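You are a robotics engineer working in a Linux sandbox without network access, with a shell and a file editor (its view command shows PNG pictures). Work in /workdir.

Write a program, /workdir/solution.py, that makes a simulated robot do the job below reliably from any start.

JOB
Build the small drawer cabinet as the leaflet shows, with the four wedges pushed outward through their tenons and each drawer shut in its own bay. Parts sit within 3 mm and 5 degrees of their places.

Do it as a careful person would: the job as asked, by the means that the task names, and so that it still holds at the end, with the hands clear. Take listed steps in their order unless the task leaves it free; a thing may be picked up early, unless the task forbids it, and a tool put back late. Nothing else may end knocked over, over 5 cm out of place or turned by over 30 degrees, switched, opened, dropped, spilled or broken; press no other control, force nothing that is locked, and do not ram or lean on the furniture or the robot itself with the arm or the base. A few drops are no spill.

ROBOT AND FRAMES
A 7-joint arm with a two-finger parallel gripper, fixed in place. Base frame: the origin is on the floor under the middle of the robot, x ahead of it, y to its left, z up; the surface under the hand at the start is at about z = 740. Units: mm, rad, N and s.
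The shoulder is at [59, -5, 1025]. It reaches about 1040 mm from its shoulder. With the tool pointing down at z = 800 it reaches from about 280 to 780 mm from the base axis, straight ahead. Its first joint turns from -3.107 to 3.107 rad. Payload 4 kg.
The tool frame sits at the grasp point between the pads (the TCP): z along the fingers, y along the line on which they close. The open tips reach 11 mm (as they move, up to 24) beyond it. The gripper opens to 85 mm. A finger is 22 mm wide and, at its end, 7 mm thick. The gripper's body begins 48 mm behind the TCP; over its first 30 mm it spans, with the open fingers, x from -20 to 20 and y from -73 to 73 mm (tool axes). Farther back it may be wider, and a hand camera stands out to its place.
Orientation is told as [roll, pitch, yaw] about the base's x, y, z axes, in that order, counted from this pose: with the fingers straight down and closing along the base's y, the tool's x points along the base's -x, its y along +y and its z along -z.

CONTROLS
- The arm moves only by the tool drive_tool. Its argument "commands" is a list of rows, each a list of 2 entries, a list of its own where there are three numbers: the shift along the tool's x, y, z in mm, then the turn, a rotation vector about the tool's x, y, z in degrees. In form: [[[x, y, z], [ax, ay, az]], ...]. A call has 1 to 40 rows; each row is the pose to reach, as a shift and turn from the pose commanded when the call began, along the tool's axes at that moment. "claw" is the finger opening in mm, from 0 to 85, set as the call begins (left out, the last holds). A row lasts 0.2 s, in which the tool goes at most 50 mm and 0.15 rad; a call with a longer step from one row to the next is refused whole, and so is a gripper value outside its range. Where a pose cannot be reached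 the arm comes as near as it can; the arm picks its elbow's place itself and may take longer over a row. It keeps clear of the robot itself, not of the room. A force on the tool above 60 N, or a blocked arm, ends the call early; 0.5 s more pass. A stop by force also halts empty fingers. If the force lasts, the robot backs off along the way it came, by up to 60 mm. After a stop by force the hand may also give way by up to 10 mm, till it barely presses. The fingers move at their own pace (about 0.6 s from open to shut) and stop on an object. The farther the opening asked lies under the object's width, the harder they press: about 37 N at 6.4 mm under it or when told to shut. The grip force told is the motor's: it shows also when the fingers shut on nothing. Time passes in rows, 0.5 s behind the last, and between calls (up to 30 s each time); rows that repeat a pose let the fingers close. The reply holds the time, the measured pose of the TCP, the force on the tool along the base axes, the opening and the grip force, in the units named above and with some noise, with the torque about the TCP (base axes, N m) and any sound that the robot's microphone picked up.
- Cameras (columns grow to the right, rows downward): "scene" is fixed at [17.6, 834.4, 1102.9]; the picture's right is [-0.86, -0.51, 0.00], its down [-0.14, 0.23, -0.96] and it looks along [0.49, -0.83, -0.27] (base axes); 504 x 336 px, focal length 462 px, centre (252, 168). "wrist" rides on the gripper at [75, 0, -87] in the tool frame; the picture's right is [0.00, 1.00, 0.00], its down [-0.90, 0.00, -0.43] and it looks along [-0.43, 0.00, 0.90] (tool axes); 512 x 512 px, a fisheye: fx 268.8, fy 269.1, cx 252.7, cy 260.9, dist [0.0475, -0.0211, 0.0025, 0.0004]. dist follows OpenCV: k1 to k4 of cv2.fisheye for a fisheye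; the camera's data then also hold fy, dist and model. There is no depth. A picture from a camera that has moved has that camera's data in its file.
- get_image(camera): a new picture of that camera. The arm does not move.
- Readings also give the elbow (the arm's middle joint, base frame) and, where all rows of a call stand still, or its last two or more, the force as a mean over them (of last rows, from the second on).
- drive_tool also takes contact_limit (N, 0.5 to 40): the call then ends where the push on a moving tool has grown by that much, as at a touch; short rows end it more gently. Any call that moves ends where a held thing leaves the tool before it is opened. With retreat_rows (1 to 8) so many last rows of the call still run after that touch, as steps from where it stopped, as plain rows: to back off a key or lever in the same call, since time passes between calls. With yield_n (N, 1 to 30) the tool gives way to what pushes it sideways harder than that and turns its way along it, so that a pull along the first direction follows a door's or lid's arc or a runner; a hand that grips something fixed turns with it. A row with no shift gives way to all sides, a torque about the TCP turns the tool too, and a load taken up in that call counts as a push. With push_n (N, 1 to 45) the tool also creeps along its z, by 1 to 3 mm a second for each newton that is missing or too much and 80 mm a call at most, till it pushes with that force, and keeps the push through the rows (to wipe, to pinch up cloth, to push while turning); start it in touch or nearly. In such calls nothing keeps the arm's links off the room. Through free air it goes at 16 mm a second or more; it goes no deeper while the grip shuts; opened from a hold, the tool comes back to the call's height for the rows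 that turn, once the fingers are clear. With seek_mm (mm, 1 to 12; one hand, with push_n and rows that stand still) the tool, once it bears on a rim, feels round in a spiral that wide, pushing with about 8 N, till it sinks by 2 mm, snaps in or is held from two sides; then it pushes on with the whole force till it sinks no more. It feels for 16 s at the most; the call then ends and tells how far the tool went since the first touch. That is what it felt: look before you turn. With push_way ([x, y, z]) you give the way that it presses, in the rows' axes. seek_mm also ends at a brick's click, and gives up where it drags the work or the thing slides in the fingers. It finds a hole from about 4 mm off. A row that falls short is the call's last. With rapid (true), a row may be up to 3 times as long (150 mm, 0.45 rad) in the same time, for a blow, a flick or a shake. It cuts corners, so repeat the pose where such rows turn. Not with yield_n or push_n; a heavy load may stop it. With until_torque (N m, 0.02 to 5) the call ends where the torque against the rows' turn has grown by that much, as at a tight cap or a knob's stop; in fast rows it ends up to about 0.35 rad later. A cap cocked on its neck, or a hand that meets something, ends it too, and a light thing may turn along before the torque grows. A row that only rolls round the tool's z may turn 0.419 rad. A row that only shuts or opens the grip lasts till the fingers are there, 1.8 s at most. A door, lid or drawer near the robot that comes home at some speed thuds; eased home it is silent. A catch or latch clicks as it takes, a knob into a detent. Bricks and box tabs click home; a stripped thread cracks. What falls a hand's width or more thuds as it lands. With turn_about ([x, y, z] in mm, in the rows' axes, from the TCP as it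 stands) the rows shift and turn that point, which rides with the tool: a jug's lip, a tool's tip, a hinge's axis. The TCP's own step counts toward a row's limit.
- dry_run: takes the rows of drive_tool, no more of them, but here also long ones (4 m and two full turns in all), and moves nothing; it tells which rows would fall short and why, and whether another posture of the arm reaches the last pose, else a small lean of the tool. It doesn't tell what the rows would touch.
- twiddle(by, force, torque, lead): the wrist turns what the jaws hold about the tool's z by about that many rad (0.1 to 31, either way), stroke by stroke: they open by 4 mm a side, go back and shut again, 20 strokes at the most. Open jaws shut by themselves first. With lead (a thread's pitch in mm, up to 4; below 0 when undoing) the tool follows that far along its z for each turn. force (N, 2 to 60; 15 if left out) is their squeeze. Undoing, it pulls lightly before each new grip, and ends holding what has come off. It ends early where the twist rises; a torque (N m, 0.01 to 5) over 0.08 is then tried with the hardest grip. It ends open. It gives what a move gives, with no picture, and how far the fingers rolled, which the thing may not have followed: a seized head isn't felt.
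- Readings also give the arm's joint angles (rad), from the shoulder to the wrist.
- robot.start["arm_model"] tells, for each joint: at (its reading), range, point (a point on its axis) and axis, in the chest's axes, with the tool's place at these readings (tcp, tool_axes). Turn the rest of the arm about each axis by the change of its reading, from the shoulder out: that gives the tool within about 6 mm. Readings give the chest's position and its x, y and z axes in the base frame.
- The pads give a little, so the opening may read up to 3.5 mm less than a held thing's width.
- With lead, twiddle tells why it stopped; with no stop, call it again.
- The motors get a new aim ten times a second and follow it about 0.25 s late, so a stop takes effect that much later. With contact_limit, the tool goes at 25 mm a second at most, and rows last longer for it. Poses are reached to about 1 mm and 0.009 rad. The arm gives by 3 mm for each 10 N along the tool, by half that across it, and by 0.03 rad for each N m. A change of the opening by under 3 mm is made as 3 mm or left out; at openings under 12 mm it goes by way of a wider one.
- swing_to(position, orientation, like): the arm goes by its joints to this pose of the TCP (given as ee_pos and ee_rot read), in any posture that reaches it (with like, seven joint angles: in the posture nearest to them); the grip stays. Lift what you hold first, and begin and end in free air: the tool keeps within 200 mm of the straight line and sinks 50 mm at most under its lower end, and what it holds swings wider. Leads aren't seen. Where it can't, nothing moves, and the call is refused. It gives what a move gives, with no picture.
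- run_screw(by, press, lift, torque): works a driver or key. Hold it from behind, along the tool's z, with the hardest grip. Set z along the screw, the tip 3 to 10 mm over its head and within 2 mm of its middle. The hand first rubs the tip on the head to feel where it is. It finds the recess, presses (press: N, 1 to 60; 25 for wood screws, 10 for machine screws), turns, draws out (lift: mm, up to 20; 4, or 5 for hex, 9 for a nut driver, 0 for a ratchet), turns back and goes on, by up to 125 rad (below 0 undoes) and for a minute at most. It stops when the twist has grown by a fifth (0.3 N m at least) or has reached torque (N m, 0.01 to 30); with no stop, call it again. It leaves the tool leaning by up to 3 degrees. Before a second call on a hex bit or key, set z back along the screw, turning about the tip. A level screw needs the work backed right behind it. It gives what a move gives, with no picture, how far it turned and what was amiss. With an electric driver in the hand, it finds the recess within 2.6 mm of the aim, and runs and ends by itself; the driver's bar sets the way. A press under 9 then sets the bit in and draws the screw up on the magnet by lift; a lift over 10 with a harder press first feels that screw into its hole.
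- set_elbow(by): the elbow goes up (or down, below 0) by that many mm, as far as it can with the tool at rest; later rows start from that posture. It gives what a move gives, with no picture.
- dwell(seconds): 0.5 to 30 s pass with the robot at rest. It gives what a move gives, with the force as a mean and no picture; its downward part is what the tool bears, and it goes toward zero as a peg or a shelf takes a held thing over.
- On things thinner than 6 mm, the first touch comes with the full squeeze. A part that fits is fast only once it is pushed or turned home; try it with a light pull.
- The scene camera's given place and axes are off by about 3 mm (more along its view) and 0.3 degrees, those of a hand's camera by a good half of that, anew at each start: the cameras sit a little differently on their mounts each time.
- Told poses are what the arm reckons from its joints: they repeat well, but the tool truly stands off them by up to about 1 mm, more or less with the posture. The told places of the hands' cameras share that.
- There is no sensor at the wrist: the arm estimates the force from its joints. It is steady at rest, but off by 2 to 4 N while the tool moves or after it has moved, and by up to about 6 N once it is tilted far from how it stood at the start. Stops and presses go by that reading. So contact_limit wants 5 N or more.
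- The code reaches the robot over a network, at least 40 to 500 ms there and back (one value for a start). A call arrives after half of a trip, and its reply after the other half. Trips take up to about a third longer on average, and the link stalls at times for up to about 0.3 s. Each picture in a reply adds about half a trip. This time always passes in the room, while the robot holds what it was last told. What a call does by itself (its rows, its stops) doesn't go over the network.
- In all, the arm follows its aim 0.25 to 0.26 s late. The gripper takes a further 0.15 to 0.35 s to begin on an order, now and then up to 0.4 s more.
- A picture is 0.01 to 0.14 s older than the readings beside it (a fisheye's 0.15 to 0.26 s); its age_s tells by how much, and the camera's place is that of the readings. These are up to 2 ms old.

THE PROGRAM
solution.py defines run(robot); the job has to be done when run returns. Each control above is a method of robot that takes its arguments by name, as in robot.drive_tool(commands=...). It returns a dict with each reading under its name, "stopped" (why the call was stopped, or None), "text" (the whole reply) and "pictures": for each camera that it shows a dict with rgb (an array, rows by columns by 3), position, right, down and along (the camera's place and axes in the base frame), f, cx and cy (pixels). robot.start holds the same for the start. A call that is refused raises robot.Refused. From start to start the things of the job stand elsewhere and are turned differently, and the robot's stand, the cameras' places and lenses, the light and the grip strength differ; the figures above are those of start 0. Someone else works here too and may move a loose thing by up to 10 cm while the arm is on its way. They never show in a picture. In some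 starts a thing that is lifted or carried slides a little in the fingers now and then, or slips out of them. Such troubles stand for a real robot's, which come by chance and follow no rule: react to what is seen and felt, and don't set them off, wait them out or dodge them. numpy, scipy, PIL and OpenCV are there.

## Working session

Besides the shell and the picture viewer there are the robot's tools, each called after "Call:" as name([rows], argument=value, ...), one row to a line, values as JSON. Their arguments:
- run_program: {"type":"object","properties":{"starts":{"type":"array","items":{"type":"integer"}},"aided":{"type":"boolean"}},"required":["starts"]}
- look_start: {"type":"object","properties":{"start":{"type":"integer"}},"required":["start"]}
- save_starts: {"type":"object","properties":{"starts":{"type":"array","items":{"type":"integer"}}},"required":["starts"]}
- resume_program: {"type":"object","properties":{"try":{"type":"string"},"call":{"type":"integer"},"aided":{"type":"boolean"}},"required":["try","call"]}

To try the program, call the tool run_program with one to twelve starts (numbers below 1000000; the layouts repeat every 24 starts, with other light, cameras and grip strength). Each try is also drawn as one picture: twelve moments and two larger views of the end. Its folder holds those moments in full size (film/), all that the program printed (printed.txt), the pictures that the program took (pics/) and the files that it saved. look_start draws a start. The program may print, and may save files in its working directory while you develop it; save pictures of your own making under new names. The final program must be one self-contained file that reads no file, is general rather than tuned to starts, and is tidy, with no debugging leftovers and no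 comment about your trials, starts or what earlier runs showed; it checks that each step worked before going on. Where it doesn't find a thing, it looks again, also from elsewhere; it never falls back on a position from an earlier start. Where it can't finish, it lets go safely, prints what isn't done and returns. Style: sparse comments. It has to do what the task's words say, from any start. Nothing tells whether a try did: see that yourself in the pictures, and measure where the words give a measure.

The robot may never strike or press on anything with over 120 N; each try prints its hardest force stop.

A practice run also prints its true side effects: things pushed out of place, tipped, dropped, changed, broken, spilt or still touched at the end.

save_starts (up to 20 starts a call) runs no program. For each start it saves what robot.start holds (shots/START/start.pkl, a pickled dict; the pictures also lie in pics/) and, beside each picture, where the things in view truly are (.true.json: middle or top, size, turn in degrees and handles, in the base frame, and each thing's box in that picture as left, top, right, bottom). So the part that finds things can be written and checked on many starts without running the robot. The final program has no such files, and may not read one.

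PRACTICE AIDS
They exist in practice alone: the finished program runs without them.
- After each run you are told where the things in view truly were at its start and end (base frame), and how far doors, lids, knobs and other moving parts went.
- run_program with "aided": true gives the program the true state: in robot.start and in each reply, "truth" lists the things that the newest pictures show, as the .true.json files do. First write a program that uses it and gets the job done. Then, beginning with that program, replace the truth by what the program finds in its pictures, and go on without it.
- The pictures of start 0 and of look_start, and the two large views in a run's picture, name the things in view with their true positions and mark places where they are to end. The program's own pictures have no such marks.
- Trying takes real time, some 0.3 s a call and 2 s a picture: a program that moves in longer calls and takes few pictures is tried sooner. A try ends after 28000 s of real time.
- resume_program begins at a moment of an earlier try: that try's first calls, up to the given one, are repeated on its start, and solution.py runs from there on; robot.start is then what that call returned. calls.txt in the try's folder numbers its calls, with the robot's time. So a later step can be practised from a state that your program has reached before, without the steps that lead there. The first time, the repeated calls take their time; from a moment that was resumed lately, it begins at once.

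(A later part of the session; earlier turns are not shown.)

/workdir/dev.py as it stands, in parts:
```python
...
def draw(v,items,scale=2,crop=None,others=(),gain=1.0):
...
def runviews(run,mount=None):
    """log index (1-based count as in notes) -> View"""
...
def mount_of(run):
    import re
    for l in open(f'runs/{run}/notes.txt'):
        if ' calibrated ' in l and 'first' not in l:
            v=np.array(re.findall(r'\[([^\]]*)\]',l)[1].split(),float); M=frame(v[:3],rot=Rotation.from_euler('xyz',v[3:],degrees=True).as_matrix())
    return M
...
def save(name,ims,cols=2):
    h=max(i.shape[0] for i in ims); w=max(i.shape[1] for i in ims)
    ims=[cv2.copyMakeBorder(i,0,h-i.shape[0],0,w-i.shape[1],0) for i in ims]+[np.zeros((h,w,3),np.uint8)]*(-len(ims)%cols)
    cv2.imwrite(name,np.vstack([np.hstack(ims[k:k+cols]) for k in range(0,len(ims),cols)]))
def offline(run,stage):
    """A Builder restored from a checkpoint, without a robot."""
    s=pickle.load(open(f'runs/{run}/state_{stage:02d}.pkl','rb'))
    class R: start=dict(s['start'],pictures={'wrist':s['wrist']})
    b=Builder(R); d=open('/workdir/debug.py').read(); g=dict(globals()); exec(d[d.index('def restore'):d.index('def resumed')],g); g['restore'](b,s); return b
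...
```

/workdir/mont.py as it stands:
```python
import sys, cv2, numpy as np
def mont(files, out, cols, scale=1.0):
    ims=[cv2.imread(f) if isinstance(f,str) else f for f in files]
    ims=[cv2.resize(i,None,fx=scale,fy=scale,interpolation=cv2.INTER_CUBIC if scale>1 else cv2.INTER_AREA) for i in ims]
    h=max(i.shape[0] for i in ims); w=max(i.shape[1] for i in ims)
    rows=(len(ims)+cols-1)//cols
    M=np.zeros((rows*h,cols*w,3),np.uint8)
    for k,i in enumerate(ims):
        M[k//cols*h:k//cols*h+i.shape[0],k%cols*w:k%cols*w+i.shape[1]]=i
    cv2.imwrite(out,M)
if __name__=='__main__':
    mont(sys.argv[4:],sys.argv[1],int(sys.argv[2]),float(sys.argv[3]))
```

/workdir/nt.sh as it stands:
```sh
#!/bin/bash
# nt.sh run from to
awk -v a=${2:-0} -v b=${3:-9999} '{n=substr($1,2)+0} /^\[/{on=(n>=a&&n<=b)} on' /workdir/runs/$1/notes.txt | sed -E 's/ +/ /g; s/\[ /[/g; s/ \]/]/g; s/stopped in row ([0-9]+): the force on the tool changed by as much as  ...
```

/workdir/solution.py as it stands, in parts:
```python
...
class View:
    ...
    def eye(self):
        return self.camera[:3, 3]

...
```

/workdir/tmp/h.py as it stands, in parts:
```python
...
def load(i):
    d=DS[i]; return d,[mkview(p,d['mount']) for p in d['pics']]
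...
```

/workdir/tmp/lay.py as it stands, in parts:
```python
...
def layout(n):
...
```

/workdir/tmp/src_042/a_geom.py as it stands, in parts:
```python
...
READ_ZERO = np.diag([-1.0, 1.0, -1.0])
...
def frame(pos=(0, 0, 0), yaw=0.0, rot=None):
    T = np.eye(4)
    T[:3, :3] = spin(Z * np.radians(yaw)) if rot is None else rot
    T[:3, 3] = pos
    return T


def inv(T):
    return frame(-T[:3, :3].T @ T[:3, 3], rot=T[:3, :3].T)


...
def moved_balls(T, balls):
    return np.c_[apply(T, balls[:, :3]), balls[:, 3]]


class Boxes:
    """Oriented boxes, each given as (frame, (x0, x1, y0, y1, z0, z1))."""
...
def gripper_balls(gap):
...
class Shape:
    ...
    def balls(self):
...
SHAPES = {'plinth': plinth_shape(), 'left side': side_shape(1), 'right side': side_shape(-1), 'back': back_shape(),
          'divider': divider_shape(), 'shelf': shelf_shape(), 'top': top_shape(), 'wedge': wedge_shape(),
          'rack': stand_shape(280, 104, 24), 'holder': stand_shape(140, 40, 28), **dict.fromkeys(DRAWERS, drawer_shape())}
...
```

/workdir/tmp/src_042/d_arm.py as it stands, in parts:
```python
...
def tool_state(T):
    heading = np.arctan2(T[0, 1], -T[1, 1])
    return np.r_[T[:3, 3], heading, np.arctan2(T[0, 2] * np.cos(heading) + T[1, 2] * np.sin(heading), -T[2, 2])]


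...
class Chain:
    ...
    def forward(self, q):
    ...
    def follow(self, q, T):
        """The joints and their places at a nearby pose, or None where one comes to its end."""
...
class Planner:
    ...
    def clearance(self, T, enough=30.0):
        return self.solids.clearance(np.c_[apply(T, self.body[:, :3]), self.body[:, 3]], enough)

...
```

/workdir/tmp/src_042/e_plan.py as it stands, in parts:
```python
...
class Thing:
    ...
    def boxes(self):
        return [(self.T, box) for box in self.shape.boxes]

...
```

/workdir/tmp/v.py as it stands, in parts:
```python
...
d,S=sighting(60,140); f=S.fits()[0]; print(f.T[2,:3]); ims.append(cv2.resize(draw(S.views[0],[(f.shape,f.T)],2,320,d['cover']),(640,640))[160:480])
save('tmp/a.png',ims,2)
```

View /workdir/runs/043_start48/film.png

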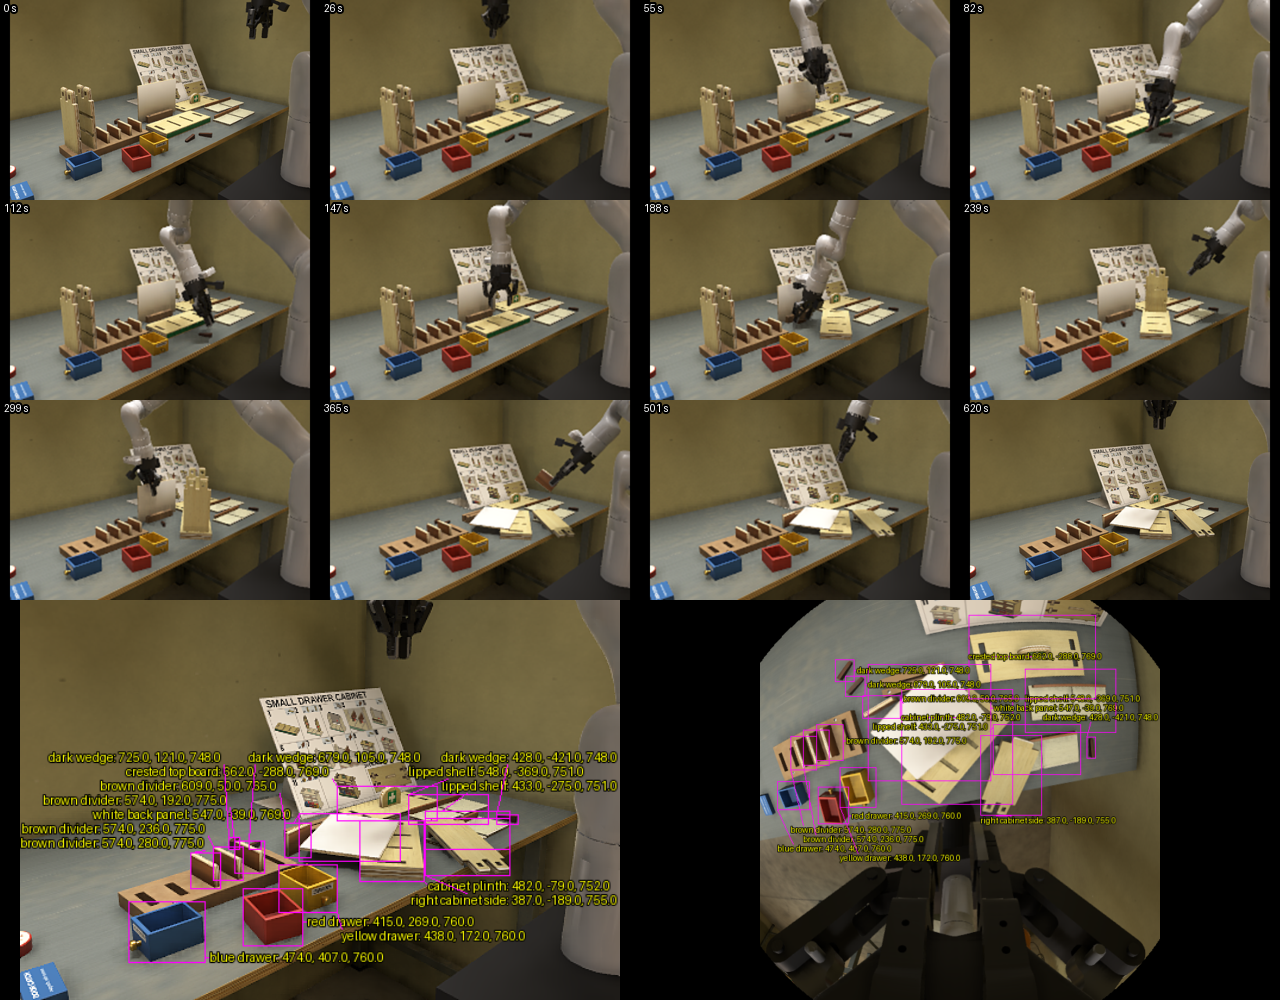

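```bash
cd /workdir && cat > path.py <<'E'
from dev import *
def tool_of(d): return frame(d['ee_pos'], rot=Rotation.from_euler('xyz', d['ee_rot']).as_matrix() @ READ_ZERO)
def trace(run,stage,a,b_):
    b=offline(run,stage); L=pickle.load(open(f'runs/{run}/log.pkl','rb')); ch=b.chain; S=Boxes(b.layout.cabinet.boxes()); last=None
    for i,(n,kw,d) in enumerate(L):
        if 'joint angles' not in d: continue
        if a<=i+1<=b_:
            out=''
            if n=='drive_tool':
                q=np.array(last['joint angles']); A=tool_of(last); A0=ch.forward(q)[0]; cl=[]; lk=[]; q6=[]
                for s,r in kw['commands']:
                    D=frame(s,rot=Rotation.from_rotvec(r,degrees=True).as_matrix())
                    cl.append(S.clearance(moved_balls(A@D,gripper_balls(round(d['finger_gap']))),200))
                    f=q is not None and ch.follow(q,A0@D)
                    q=f[0] if f else None
                    if f: lk.append(S.clearance(np.c_[np.vstack([np.linspace(f[1][3],f[1][5],6)]),np.full(6,58.)],200)); q6.append(q[5])
                out='hand %.0f links %.0f q6min %.2f pred %s'%(min(cl),min(lk or [999]),min(q6 or [9]),q)
            print(i+1,n,len(kw.get('commands',[])),'%.1f'%(d['clock']-last['clock']),tool_state(inv(b.layout.cabinet.T)@tool_of(d)).round(1),np.array(d['joint angles']),np.array(d['force']),out)
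        last=d
    return b,L
E
./r - <<'E'
from path import *
b,L=trace('040_start43'.replace('040_start43','043_start48'),3,143,155)
V,_=runviews('043_start48')
save('tmp/a.png',[V[k].rgb[:,:,::-1].astype(np.uint8) for k in V if 144<=k<=155],3); print([k for k in V if 144<=k<=155])
E
```

```text
143 drive_tool 18 4.5 [  30.9 -100.9  193.5    1.8    0.7] [-0.96  0.47 -0.04  1.91 -0.74  1.11  2.31] [ 0.6  0.4 -1.2] hand 17 links 200 q6min 0.89 pred [-0.97  0.48 -0.05  1.91 -0.74  1.11  2.31]
145 drive_tool 16 6.5 [-107.6  158.3   97.7    1.7    0. ] [ 0.32  0.65  0.16  1.68 -0.14  0.83  0.71] [1.5 1.8 0.6] hand 29 links 174 q6min 0.82 pred [ 0.21  0.65 -0.01  1.68  0.01  0.82  0.58]
147 drive_tool 35 8.6 [-98.5 238.2 100.6  -2.3   0.5] [ 0.11  1.21 -0.43  0.6   0.25  1.81  2.78] [ 1.6  1.3 -0.8] hand 58 links 166 q6min 0.83 pred [ 0.11  1.22 -0.43  0.59  0.25  1.82  2.79]
149 drive_tool 11 3.4 [-96.8 237.   54.8  -2.3   0.5] [ 0.1   1.26 -0.42  0.64  0.26  1.73  2.79] [ 2.   0.4 -2.1] hand 153 links 148 q6min 1.73 pred [ 0.1   1.26 -0.42  0.64  0.25  1.73  2.79]
150 drive_tool 1 1.3 [-96.7 237.   54.9  -2.3   0.5] [ 0.1   1.26 -0.42  0.64  0.26  1.73  2.79] [ 2.2  0.7 -1.8] hand 153 links 147 q6min 1.73 pred [ 0.1   1.26 -0.42  0.64  0.26  1.73  2.79]
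151 drive_tool 9 2.5 [-96.5 237.3 115.2  -2.3   0.5] [ 0.11  1.2  -0.43  0.58  0.25  1.85  2.79] [ 0.9  1.5 -2.4] hand 153 links 148 q6min 1.73 pred [ 0.11  1.2  -0.43  0.59  0.25  1.85  2.78]
152 drive_tool 32 9.9 [ 34.9 -39.5  84.    1.6   0.5] [-0.78  0.59 -0.21  2.06 -0.76  0.5   1.99] [1.9 1.5 1.2] hand 12 links 162 q6min 0.49 pred [-0.79  0.59 -0.22  2.07 -0.78  0.49  2.01]
154 drive_tool 10 3.5 [ -50.4 -131.8  199.6    1.2    0.7] [-1.25  0.13 -0.16  2.46 -1.08  0.78  2.31] [ 1.   0.9 -1.2] hand 13 links 166 q6min 0.52 pred [-1.28  0.12 -0.21  2.45 -1.07  0.77  2.29]
[144, 146, 148, 153, 155]
```

View /workdir/tmp/a.png

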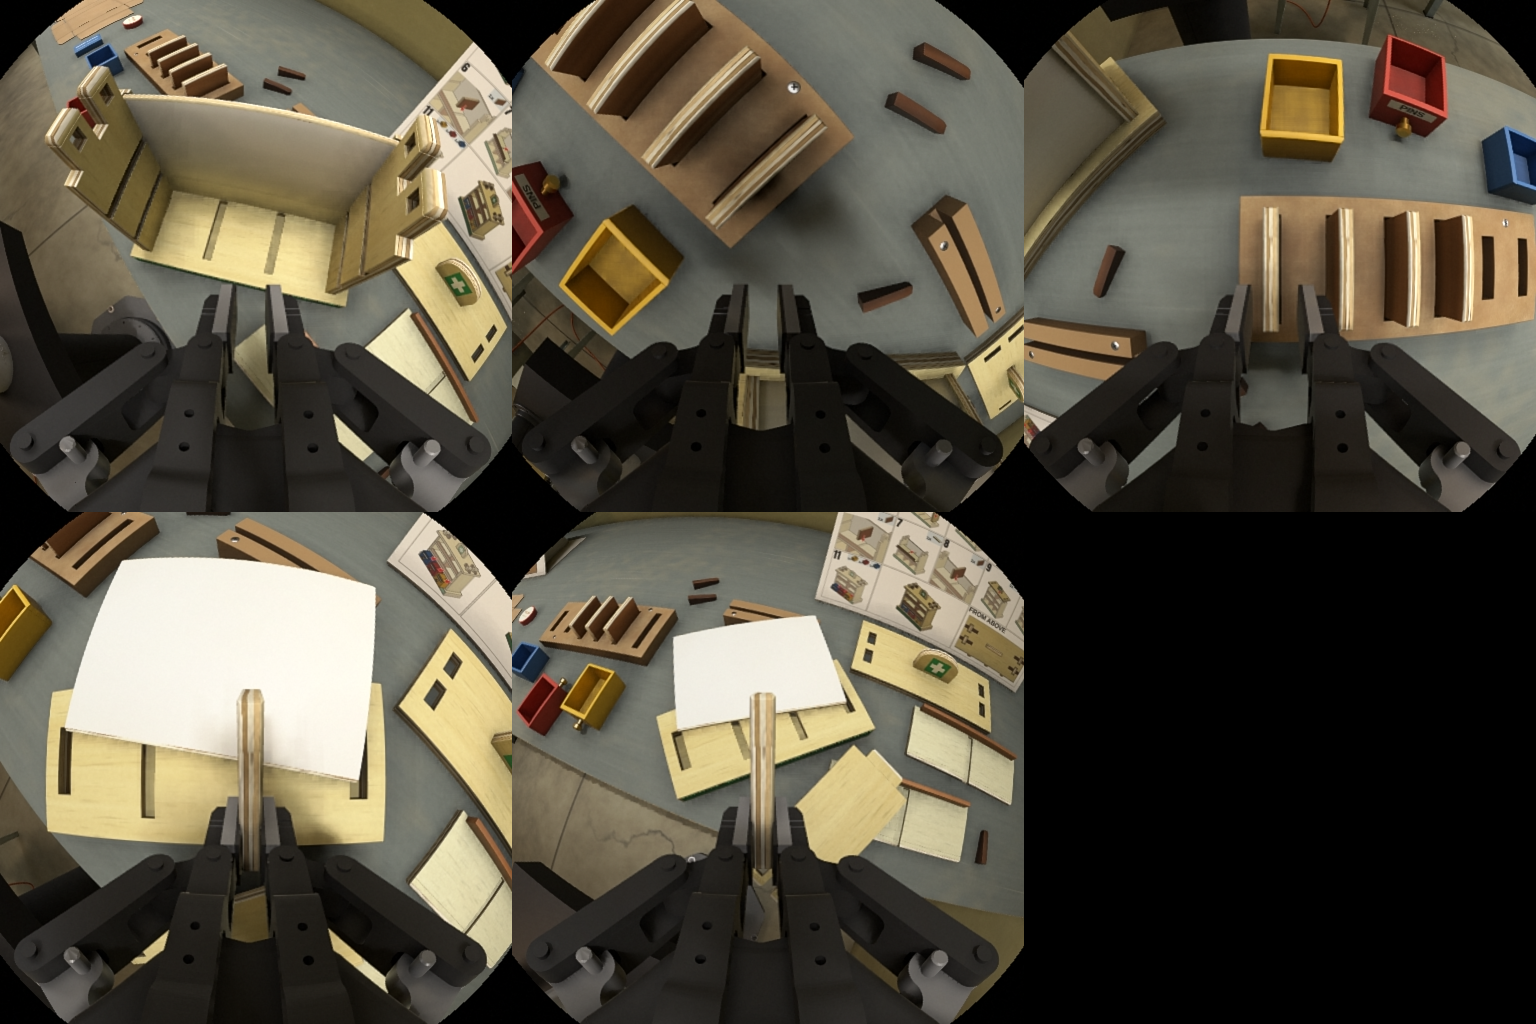

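```bash
cd /workdir && ./r - <<'E'
from path import *
run='043_start48'
b=offline(run,3); L=pickle.load(open(f'runs/{run}/log.pkl','rb')); C=b.layout.cabinet; S=Boxes(C.boxes())
A=tool_of(L[150][2]); n,kw,d=L[151]
hold=inv(tool_of(L[149][2]))@[t for t in b.layout.things if t.kind=='divider' and abs(t.T[1,3]-148)<10][0].T
q=np.array(L[150][2]['joint angles']); A0=b.chain.forward(q)[0]
for s,r in kw['commands']:
    D=frame(s,rot=Rotation.from_rotvec(r,degrees=True).as_matrix()); T=A@D
    q=b.chain.follow(q,A0@D)[0]
    print(tool_state(inv(C.T)@T).round(2),round(S.clearance(moved_balls(T,gripper_balls(9)),200)),round(S.clearance(moved_balls(T@hold,SHAPES['divider'].balls()),200)),q)
print(d['text'][:900])
E
sed -n '/^def gripper_boxes/,/^def pads_shape/p' src/a_geom.py | head -70; ls runs/043_start48/film
```

```text
[-99.67 232.42 114.43  -2.31   0.48] 163 139 [ 0.1   1.19 -0.43  0.62  0.23  1.83  2.75]
[-105.48  223.32  112.99   -2.37    0.5 ] 153 134 [ 0.07  1.17 -0.44  0.68  0.2   1.8   2.69]
[-114.29  209.26  110.79   -2.47    0.54] 134 127 [ 0.02  1.14 -0.45  0.79  0.15  1.75  2.62]
[-122.99  195.14  108.58   -2.56    0.57] 116 123 [-0.02  1.11 -0.45  0.89  0.1   1.69  2.55]
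[-131.57  180.95  106.38   -2.66    0.61] 95 119 [-0.07  1.08 -0.46  0.99  0.05  1.63  2.49]
[-119.44  181.23  131.29   -2.71    0.54] 94 123 [-0.09  1.   -0.45  1.04  0.05  1.58  2.44]
[-107.2   181.19  156.2    -2.77    0.46] 98 121 [-0.11  0.92 -0.44  1.08  0.04  1.54  2.4 ]
[-94.86 180.82 181.11  -2.83   0.39] 105 119 [-0.12  0.85 -0.43  1.11  0.05  1.52  2.36]
[-82.42 180.12 206.02  -2.89   0.32] 112 119 [-0.12  0.78 -0.41  1.12  0.05  1.5   2.31]
[-69.89 179.09 230.93  -2.95   0.24] 122 120 [-0.12  0.73 -0.39  1.12  0.07  1.49  2.26]
[-58.44 163.76 231.09  -3.07   0.26] 111 111 [-0.17  0.7  -0.37  1.17  0.03  1.46  2.2 ]
[-47.73 148.19 231.24   3.09   0.28] 99 101 [-0.21  0.68 -0.36  1.21 -0.02  1.43  2.14]
[-37.75 132.4  231.39   2.96   0.29] 85 87 [-0.26  0.65 -0.34  1.26 -0.06  1.4   2.09]
[-28.52 116.43 231.54   2.84   0.31] 72 70 [-0.31  0.62 -0.32  1.31 -0.1   1.36  2.04]
[-20.02 100.3  231.69   2.71   0.32] 60 54 [-0.36  0.59 -0.3   1.37 -0.14  1.32  1.99]
[-12.28  84.05 231.83   2.59   0.34] 47 38 [-0.41  0.56 -0.28  1.43 -0.19  1.28  1.95]
[ -5.27  67.71 231.97   2.46   0.36] 37 23 [-0.45  0.53 -0.26  1.48 -0.23  1.24  1.91]
[  1.01  51.32 232.11   2.34   0.37] 32 14 [-0.5   0.49 -0.24  1.54 -0.28  1.2   1.87]
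[  6.55  34.9  232.25   2.21   0.39] 31 12 [-0.54  0.46 -0.22  1.6  -0.32  1.15  1.83]
[ 11.36  18.48 232.38   2.09   0.4 ] 33 11 [-0.59  0.42 -0.2   1.67 -0.37  1.11  1.8 ]
[ 15.45   2.1  232.51   1.96   0.42] 40 11 [-0.63  0.39 -0.17  1.73 -0.41  1.06  1.77]
[ 18.84 -14.22 232.64   1.84   0.44] 49 11 [-0.66  0.35 -0.15  1.79 -0.46  1.01  1.74]
[ 21.52 -30.44 232.77   1.71   0.45] 55 14 [-0.7   0.31 -0.13  1.86 -0.51  0.96  1.71]
[ 23.51 -46.54 232.9    1.59   0.47] 59 24 [-0.73  0.27 -0.11  1.92 -0.55  0.92  1.68]
[ 23.59 -46.49 205.85   1.59   0.47] 46 18 [-0.74  0.32 -0.12  1.96 -0.58  0.84  1.74]
[ 23.67 -46.44 178.81   1.59   0.47] 36 18 [-0.74  0.37 -0.13  2.   -0.62  0.76  1.8 ]
[ 23.75 -46.39 151.76   1.59   0.47] 33 17 [-0.76  0.42 -0.15  2.04 -0.66  0.68  1.86]
[ 23.83 -46.34 124.72   1.59   0.47] 24 17 [-0.77  0.48 -0.18  2.07 -0.71  0.6   1.93]
[ 23.91 -46.29  97.67   1.59   0.47] 22 17 [-0.8   0.55 -0.21  2.09 -0.76  0.52  2.01]
[ 31.24 -41.69  88.1    1.58   0.47] 15 13 [-0.79  0.58 -0.22  2.08 -0.77  0.5   2.01]
[ 34.38 -39.72  84.     1.57   0.47] 12 11 [-0.79  0.59 -0.22  2.07 -0.78  0.49  2.01]
[ 34.38 -39.72  84.     1.57   0.47] 12 11 [-0.79  0.59 -0.22  2.07 -0.78  0.49  2.01]
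clock: 361.9
ee_pos: [473.8, -131.4, 824.0]
ee_rot: [-0.003, 0.466, -2.44]
force: [1.9, 1.5, 1.2]
torque: [-0.14, 0.34, -0.04]
finger_gap: 8.8
grasp_force: 26.7
joint angles: [-0.778, 0.593, -0.209, 2.061, -0.757, 0.496, 1.986]
elbow: [223.0, -168.7, 1374.2]
joints allow a turn about the tool's z of: [5.411, -2.967]
chest position: [-0.1, -0.1, 1024.8]
chest axes: [[1.0, 0.0, 0.0], [0.0, 1.0, 0.0], [0.0, 0.0, 1.0]]
heard: thud, thud, thud
def gripper_boxes(tool, gap):
    boxes = [(tool, (-20, 20, -22, 22, -85, -50)), (tool, (-20, 20, -40, 40, -110, -74))]
    for (a, b, r, width), side in itertools.product(finger_links(min(gap, 85)), (-1, 1)):
        y, z = np.subtract(b, a) * (side, 1)
        bar = frame((0, side * a[0], a[1]), rot=spin(X * np.arctan2(z, y)))
        boxes.append((tool @ bar, (-width, width, -r, np.hypot(y, z) + r, -r, r)))
    return boxes


@functools.lru_cache(None)
def gripper_balls(gap):
    balls = []
    for a, b, r, width in finger_links(gap):
        steps = span(0, 1, 1.7 * r / np.linalg.norm(np.subtract(b, a)))
        for t, x in grid(steps, span(r - width, width - r, 1.9 * r)):
            y, z = np.add(a, t * np.subtract(b, a))
            balls += [(x, y, z, r), (x, -y, z, r)]
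    balls += [(x, y, -62, 11) for x in (-8, 8) for y in (-12, 0, 12)]
    balls += [(0, y, -85, 20) for y in (-23, 0, 23)]
    balls += [(26 * np.cos(a), 26 * np.sin(a), -115, 14) for a in np.arange(10) * np.pi / 5]
    balls += [(0, 0, -z, 42) for z in range(140, 330, 25)]
    balls += [(-45, y, -z, 12) for y in (-9, 9) for z in (94, 107, 120)]
    balls += [(x, y, z, 10) for x, z in ((74, -102), (87, -97), (80, -114), (93, -109)) for y in (-6, 6)]
    balls += [(55, 0, -120, 11)] + [(x, y, -150, 21) for x in (52, 80) for y in (-27, 0, 27)]
    return np.array(balls, float)


# ---------------------------------------------------------------- the parts

class Shape:
    """Solid boxes and sampled edges. A pale edge is brighter on its face's side."""

    def __init__(self, *boxes, step=4.0):
        self.boxes, self.step, self.samples, self.lines = list(boxes), step, np.zeros((0, 13)), set()
        self.limits = np.array(boxes, float).reshape(-1, 3, 2)
        self.lo, self.hi = self.limits[:, :, 0].min(0), self.limits[:, :, 1].max(0)
        self.middle, self.size = (self.lo + self.hi) / 2, np.linalg.norm(self.hi - self.lo)
        self.corners = np.vstack([corners_of(box) for box in boxes])

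    def edge(self, a, b, normal, pale=False):
        """Seen from outside, the face lies to the left of the way from a to b."""
        self.lines |= {(tuple(a), tuple(b)), (tuple(b), tuple(a))}
        a, b = np.array(a, float), np.array(b, float)
        length = np.linalg.norm(b - a)
        count = max(4, round(length / self.step))
        along = unit(b - a)
        rest = np.r_[along, np.cross(along, normal), normal, pale]
        ends = min(1.5, length / 4) / length
        rows = [np.r_[a + t * (b - a), rest] for t in np.linspace(ends, 1 - ends, count)]
        self.samples = np.vstack([self.samples, rows])

    def face(self, points, normal, pale=False, hole=False, skip=()):
        points = np.array(points, float)
        following = np.roll(points, -1, 0)
        forward = (np.cross(points, following).sum(0) @ normal > 0) != hole
        for k, (a, b) in enumerate(zip(points, following)):
            if k not in skip:
                self.edge(*((a, b) if forward else (b, a)), normal, pale)

    def flat(self, x0, x1, y0, y1, z, **how):
        self.face([(x0, y0, z), (x1, y0, z), (x1, y1, z), (x0, y1, z)], Z, **how)

    def prism(self, profile, x0, x1, skip=()):
        """A profile in y, z, given anticlockwise, drawn out along x."""
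        for x, normal in ((x0, -X), (x1, X)):
            self.face([(x, *p) for p in profile], normal, skip=skip)
        for k, (a, b) in enumerate(zip(profile, profile[1:] + profile[:1])):
            if k not in skip:
                normal = unit(np.array([0.0, b[1] - a[1], a[0] - b[0]]))
                self.face([(x0, *a), (x1, *a), (x1, *b), (x0, *b)], normal)
00_0s.png
01_26s.png
02_55s.png
03_82s.png
04_112s.png
05_147s.png
06_188s.png
07_239s.png
08_299s.png
09_365s.png
10_501s.png
11_620s.png
```

```bash
cd /workdir && cp solution.py tmp/sol_043.py && ./r - <<'E'
import pickle
L=pickle.load(open('runs/043_start48/log.pkl','rb'))
cmds=L[151][1]['commands']; print(L[151][1].keys())
open('solution.py','w').write('''
import numpy as np
from scipy.spatial.transform import Rotation as R
C=%r
def F(c):
    T=np.eye(4); T[:3,3]=c[0]; T[:3,:3]=R.from_rotvec(c[1],degrees=True).as_matrix(); return T
def run(robot):
    at=np.eye(4); k=0
    for n in (16,18,20,22,24,26,32):
        rows=[np.linalg.inv(at)@F(c) for c in C[k:n]]
        d=robot.drive_tool(commands=[[T[:3,3].tolist(),R.from_matrix(T[:3,:3]).as_rotvec(degrees=True).tolist()] for T in rows])
        print(n,d['ee_pos'],d['force'],d['text'].split('heard')[1:]); at=F(C[n-1]); k=n
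        robot.get_image(camera='scene'); robot.get_image(camera='wrist')
''' % cmds)
E
sed -n 149,152p runs/043_start48/calls.txt
```

```text
dict_keys(['commands'])
149 349.5 s drive_tool
150 352.0 s drive_tool
151 361.9 s drive_tool
152 362.1 s get_image
```

Call:
resume_program(try="043_start48", call=150)

```text
start 48: the program ran to its end; ended at 367 s after 21 calls; force stops 1, the hardest at 87 N; side effects: kc divider3 is still touched; kc side1 does not stay where it was left; picture: runs/044_start48/film.png
truly, at the start (base frame, mm): cabinet plinth middle [522.0, -30.0, 752.0], turned -90.0 degrees; left cabinet side middle [574.0, 382.0, 850.0], turned -90.0 degrees; right cabinet side middle [574.0, 332.0, 850.0], turned -90.0 degrees; white back panel middle [647.0, -30.0, 822.0], turned -90.0 degrees; brown divider middle [574.0, 280.0, 775.0], turned -90.0 degrees; brown divider middle [574.0, 236.0, 775.0], turned -90.0 degrees; brown divider middle [574.0, 192.0, 775.0], turned -90.0 degrees; brown divider middle [574.0, 148.0, 775.0], turned -90.0 degrees; lipped shelf middle [433.0, -275.0, 751.0], turned 92.0 degrees; lipped shelf middle [548.0, -369.0, 751.0], turned 88.0 degrees; crested top board middle [662.0, -288.0, 769.0], turned -91.0 degrees; dark wedge middle [410.0, 36.0, 748.0], turned 96.0 degrees; dark wedge middle [725.0, 121.0, 748.0], turned -51.0 degrees; dark wedge middle [395.0, -30.0, 748.0], turned 23.0 degrees; dark wedge middle [600.0, -9.0, 748.0], turned -88.0 degrees; blue drawer middle [474.0, 407.0, 760.0], turned 176.0 degrees
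truly, at the end (base frame, mm): cabinet plinth middle [482.0, -79.0, 752.0], turned -50.0 degrees; left cabinet side middle [319.0, -79.0, 822.0], turned -50.0 degrees; right cabinet side middle [445.0, -243.0, 814.0], turned -54.0 degrees; white back panel middle [492.0, -70.0, 835.0], turned -48.0 degrees; brown divider middle [574.0, 280.0, 775.0], turned -90.0 degrees; brown divider middle [574.0, 236.0, 775.0], turned -90.0 degrees; brown divider middle [574.0, 192.0, 775.0], turned -90.0 degrees; brown divider middle [496.0, -106.0, 868.0], turned 132.0 degrees; lipped shelf middle [433.0, -275.0, 751.0], turned 92.0 degrees; lipped shelf middle [548.0, -369.0, 751.0], turned 88.0 degrees; crested top board middle [662.0, -288.0, 769.0], turned -91.0 degrees; dark wedge middle [679.0, 105.0, 748.0], turned -60.0 degrees; dark wedge middle [725.0, 121.0, 748.0], turned -51.0 degrees; dark wedge middle [578.0, 5.0, 748.0], turned -30.0 degrees; blue drawer middle [474.0, 407.0, 760.0], turned 176.0 degrees; red drawer middle [415.0, 269.0, 760.0], turned 77.0 degrees
16 [537.9, -16.0, 972.2] [2.3, 0.7, -2.1] []
18 [521.8, -47.3, 971.8] [2.5, 0.1, 0.2] []
20 [503.7, -76.3, 972.4] [0.5, 1.9, -0.1] []
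22 [482.8, -103.2, 973.0] [2.0, 1.9, -0.6] []
24 [460.9, -128.5, 972.8] [1.0, 1.3, -0.3] []
26 [461.4, -128.1, 918.8] [-2.6, 0.1, 4.3] []
32 [472.3, -126.8, 875.1] [2.6, 2.1, 0.2] []
```

```bash
cd /workdir && ./r - <<'E'
from dev import *
fs=sorted(glob.glob('runs/044_start48/pics/*')); fs=[f for f in fs if f.endswith('png')]; print([os.path.basename(f) for f in fs])
sc=[cv2.resize(cv2.imread(f)[60:260,200:480],None,fx=1.8,fy=1.8) for f in fs if 'scene' in f][-6:]
wr=[cv2.imread(f)[:400] for f in fs if 'wrist' in f][-6:]
save('tmp/a.png',sc[:1]+sc[2:4]+wr[:1]+wr[2:4]+sc[4:]+wr[4:5],3)
E
```

```text
['186_scene.png', '187_wrist.png', '189_scene.png', '190_wrist.png', '192_scene.png', '193_wrist.png', '195_scene.png', '196_wrist.png', '198_scene.png', '199_wrist.png', '201_scene.png', '202_wrist.png', '204_scene.png', '205_wrist.png']
```

View /workdir/tmp/a.png

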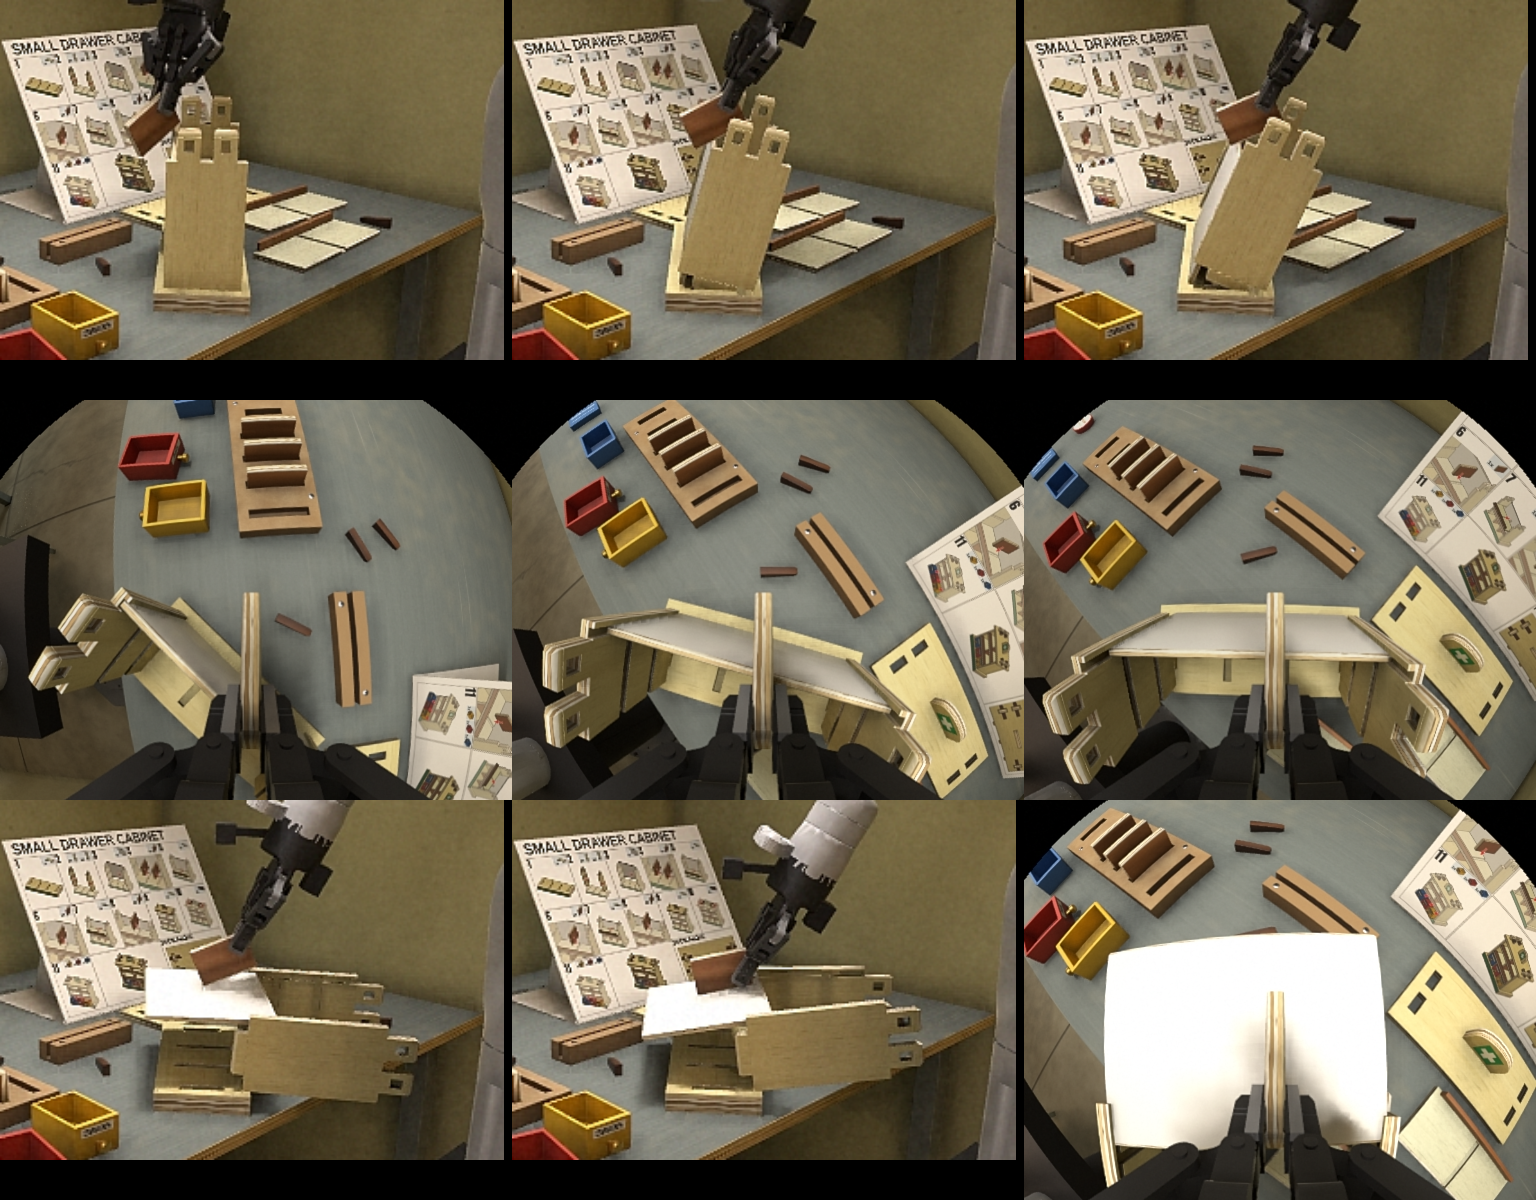

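```bash
cd /workdir && cp tmp/sol_043.py solution.py; W=170 ./nt.sh 043_start54 160 250 | grep -v 'elbow\|follow\|room'
```

```text
[162 389] inspect shelf 0.7 0.38 
[162 389] == lower shelf [617.63 -17.64 774.95 -0.83 0.] 20 0
[167 400] gripped shelf gap 5.6 off [-0.16 -0.15 -0.35 0.17 -0.17 -0.04] F [0.2 0.3 2.5]
[170 406] held shelf 0.59 0.77 132 [-0.55 0.06 0.84 0.03 0.04 -0.] [-2.14 0.01 -1.69 0.02 0.35 -0.01] nominal 
[170 406] cabinet 0.48 0.47 385 [0.56 0.08 -0.34 0.07] [0.5 0.21 0.16] 
[172 409] held shelf 0.75 0.75 135 [0 0.01 0.01 0.02 -0 -0.01] [-0 0.01 -0 0.02 -0.02 -0.01] nominal 
[172 409] cabinet 0.47 0.48 339 [0.49 0.13 -0.09 0.06] [0.52 0.13 0.13] 
[173 411] ready lower shelf [0.28 0.52 0.05 0.03 0.06 -0.11] F [0.6 0 -1.9]
[175 414] held shelf 0.76 0.77 133 [0.02 -0.01 -0.12 -0.01 -0.04 0.] [-0.02 -0.02 -0.28 -0.01 -0.28 0.01] nominal 
[175 414] cabinet 0.48 0.49 261 [0.35 0.03 -0.12 0.12] [0.41 -0.03 0.34] 
[175 414] pushed True F [2.2 -0.2 -2.6] missing [-0.74 -0.13 0.64] lean [0 0.05 0.03] 
[177 419] held shelf 0.77 0.78 112 [0.03 0.06 -0.29 -0.02 0.06 -0.02] [0.02 0.06 -0.28 -0.01 0.36 -0.02] nominal 
[177 419] cabinet 0.45 0.7 87 [-0.1 0.46 -0.02 0.05] [4.1 0.38 0.19] 
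[177 419] pushed True F [0 0.2 -1.5] missing [-0.58 -0.07 0.38] lean [-0.08 0.02 -0.05] 
[177 419] MISS False -0.13649200245097384
[181 432] overlook 0.4 619 [8.25 0.42 0.18] 
[181 432] TROUBLE the cabinet is not where it was ['build', 'put_in', 'overlook']
[184 472] held shelf 0.8 0.81 141 [-0.14 -0.05 -0.16 0 0.18 0.03] [-0.06 -0.05 0.08 0.01 0.55 0.03] nominal 
[190 486] overlook 0.38 1209 [0.48 -0.3 -0.01] 
[190 486] LEANS right side 0.6067995480578607 4.141428294983106
[190 486] LEANS left side 0.5959082570708564 3.8055547235765466
[205 527] overlook 0.59 1216 [-0.06 0.07 0.12] 
[208 534] inspect shelf 0.55 0.42 
[208 534] == lower shelf [601.77 -11.16 774.95 -0.79 0.] 20 0
[212 542] gripped shelf gap 5.6 off [-0.28 -0.53 -0.45 -0.11 0.11 -0.05] F [0.9 -0.2 -1.3]
[215 549] held shelf 0.62 0.78 126 [-0.26 0.09 1.39 0.05 -0.23 -0.05] [-1.86 0 -1.12 0.01 0.23 -0.03] nominal 
[215 549] cabinet 0.5 0.51 392 [-0.13 0.11 -0.63 -0.1] [-0.1 0.17 -0.23] 
[217 551] held shelf 0.77 0.77 133 [-0 -0 -0 0 0.01 0.] [-0 -0 0 0 0.02 0.] nominal 
[217 551] cabinet 0.45 0.45 334 [0.08 -0.11 -0.26 -0.05] [0.08 -0.13 -0.11] 
[218 554] ready lower shelf [0.37 -0.53 -0.26 0.13 -0.06 -0.11] F [-0.8 -1.6 0.6]
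[220 556] held shelf 0.77 0.78 131 [0.02 -0.03 -0.13 -0.01 -0.01 0.01] [-0.03 -0.04 -0.29 -0.01 -0.25 0.01] nominal 
[220 556] cabinet 0.46 0.46 264 [-0.08 -0.49 -0.23 0.03] [-0.07 -0.59 0.09] 
[220 556] pushed True F [3 0.4 -0.8] missing [-0.41 0.41 0.91] lean [-0.02 0.15 0.07] 
[222 561] held shelf 0.72 0.72 115 [-0.03 0.01 -0.32 -0.02 0.1 -0.04] [-0.02 0.01 -0.19 -0.01 0.62 -0.04] nominal 
[222 561] cabinet 0.47 0.69 80 [0.08 0.51 -0.02 0.05] [2.94 0.49 0.23] 
[222 561] pushed True F [0.1 0.7 -0.9] missing [-0.17 0.23 0.64] lean [0.01 0.03 0.03] 
[222 561] MISS False 0.15962220721701692
[226 576] overlook 0.4 617 [7.3 0.48 0.12] 
[229 588] held shelf 0.8 0.8 127 [-0.23 0.07 -0.31 0 0.17 0.01] [-0.22 0.07 -0.28 0.01 0.24 0.01] nominal 
[229 588] cabinet 0.2 0.47 387 [0.35 -0.87 -0.11 0.06] [-6.28 -0.38 -0.24] 
[229 588] MISS False 0.005697082492093406
[232 598] overlook 0.39 616 [0.24 -0.03 -0.29] 
[235 611] held shelf 0.78 0.79 133 [-0.33 0.04 -0.48 0 0.25 0.02] [-0.31 0.04 -0.43 0.01 0.38 0.02] nominal 
[235 611] cabinet 0.2 0.45 386 [0.29 -1.48 -0.12 0.05] [-6.41 -1.14 -0.18] 
[237 614] held shelf 0.77 0.77 133 [-0.34 0.02 -0.47 0 0.23 0.01] [-0.34 0.02 -0.5 0.01 0.24 0.01] nominal 
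[237 614] cabinet 0.19 0.39 336 [0.17 -0.57 -0.14 0.01] [-6.36 -1 0.26] 
[238 616] ready lower shelf [-0.01 -0.12 0.12 0.13 -0.12 0.04] F [0.2 -0.4 -1.8]
[240 619] held shelf 0.74 0.74 140 [-0.16 -0.14 -0.56 -0 0.12 -0.27] [-0.22 -0.13 -0.81 0 -0.23 -0.26] nominal 
[240 619] cabinet 0.14 0.38 266 [0.12 -0.13 -0.09 0.03] [-6.08 3.74 3.32] 
[240 619] pushed True F [-0.7 -1.2 -1.] missing [-1.48 1.44 0.58] lean [0.01 0.09 0.06] 
[242 623] held shelf 0.75 0.76 109 [-0.35 0.12 -0.6 -0.01 0.28 0.01] [-0.29 0.13 -0.21 -0.01 1.54 -0.01] nominal 
[242 623] cabinet 0.04 0.18 86 [0.16 0.36 0 0.02] [3.38 6.61 1.47] 
[242 623] pushed True F [-1.5 -3 -0.7] missing [0.2 -0.63 0.58] lean [0.12 -0.35 -0.1] 
[247 634] overlook 0.2 762 [-10.44 10.69 3.63] 
[247 634] TROUBLE the cabinet is not where it was ['build', 'secure', 'is_seated', 'overlook']
[249 666] overlook 0.17 793 [-9.56 7.4 2.] 
[249 666] TROUBLE the cabinet is not where it was ['recover', 'overlook']
```

```bash
cd /workdir && ./r - <<'E'
from dev import *
run='043_start54'
V,L=runviews(run,mount_of(run)); b=offline(run,5); C=b.layout.cabinet
ks=[159,170,175,177,181,190]; ks=[min(V,key=lambda j:abs(j-k)) for k in ks]; print(ks)
ims=[draw(V[k],[(C.shape,C.T)],1) for k in ks]
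save('tmp/a.png',ims,3)
for k in (156,157,158,159,160): print(k,L[k-1][0])
E
W=170 ./nt.sh 043_start54 60 162 | grep  'overlook\|seated\|LEAN\|==\|pushed'
```

```text
[159, 170, 175, 177, 181, 190]
156 drive_tool
157 drive_tool
158 drive_tool
159 get_image
160 set_elbow
[63 150] pushed True F [1.3 -2.1 -0.4] missing [-0.29 0.2 -0.77] lean [-0.01 -0.55 -0.] 
[67 158] overlook 0.78 498 [-1.89 0.05 0.28] 
[67 158] seated left side 0.42 0.45 395 [-0.46 -0.15 0.16 -0.17 0.31 -1.44] [-0.34 -0.03 -4.55 0.37 0.26 -1.41] 
[69 164] == back [598.68 386.81 867.44 2.35 -0.26] 22 0
[83 194] pushed True F [-1.6 -1.6 -0.3] missing [-0.8 0.8 0.15] lean [-0.3 0.42 -0.1] 
[85 202] pushed True F [0.9 0.8 1.8] missing [0.55 -0.47 -1.32] lean [-0.24 0.01 -0.05] 
[89 212] overlook 0.49 877 [-0.3 0.18 -0.45] 
[89 212] LEANS right side 0.6143355348005402 4.0333194574253755
[89 212] seated back 0.48 0.57 128 [-0.11 0.23 -0.06 0.04 0.08 0.05] [1.28 -1.05 4.2 -1.27 -0.21 0.1] 
[99 237] overlook 0.59 1000 [1.66 0.16 0.01] 
[102 248] == bottom divider [423.31 419.21 794.72 0.78 0.47] 22 0
[115 276] pushed False F [-0.9 -1.8 1.3] missing [0.21 0.46 -7.06] lean [0.06 -0.14 -0.04] 
[119 287] overlook 0.59 755 [-1.28 -0.46 0.27] 
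[119 287] seated bottom divider 0.7 0.74 140 [-0.65 -0.33 -0.79 -0.18 -0.37 -0.31] [-0.11 -0.94 -1.93 -1.48 -0.38 -0.94] 
[121 295] overlook 0.61 680 [1 0.98 -0.06] 
[121 295] seated bottom divider 0.67 0.71 140 [-0.51 -0.6 -0.69 -0.04 -0.25 -0.44] [-0.38 -0.84 -2.06 -0.61 0.13 -0.8] 
[136 329] pushed True F [0.5 0.6 4.4] missing [0.61 -0.39 -1.47] lean [0.16 0.28 0.2] 
[140 340] overlook 0.54 755 [-1.36 -1.38 0.08] 
[140 340] seated bottom divider 0.69 0.73 140 [-0.47 -0.53 -0.72 -0.13 -0.31 -0.22] [-0.02 -1.07 -1.8 -1.25 -0.24 -0.7] 
[142 346] == bottom divider [391.36 451.15 794.73 0.78 0.47] 22 0
[155 375] pushed True F [-0.6 -0.7 0.1] missing [-1.28 1.12 0.32] lean [-0.14 0.05 -0.03] 
[159 382] overlook 0.57 835 [1.53 0.75 -0.19] 
[159 382] seated bottom divider 0.79 0.82 136 [0.64 0.04 -0.51 -0.19 0.33 0.32] [0.31 -0.42 -1.6 -1.27 0.26 0.7] 
[162 389] == lower shelf [617.63 -17.64 774.95 -0.83 0.] 20 0
```

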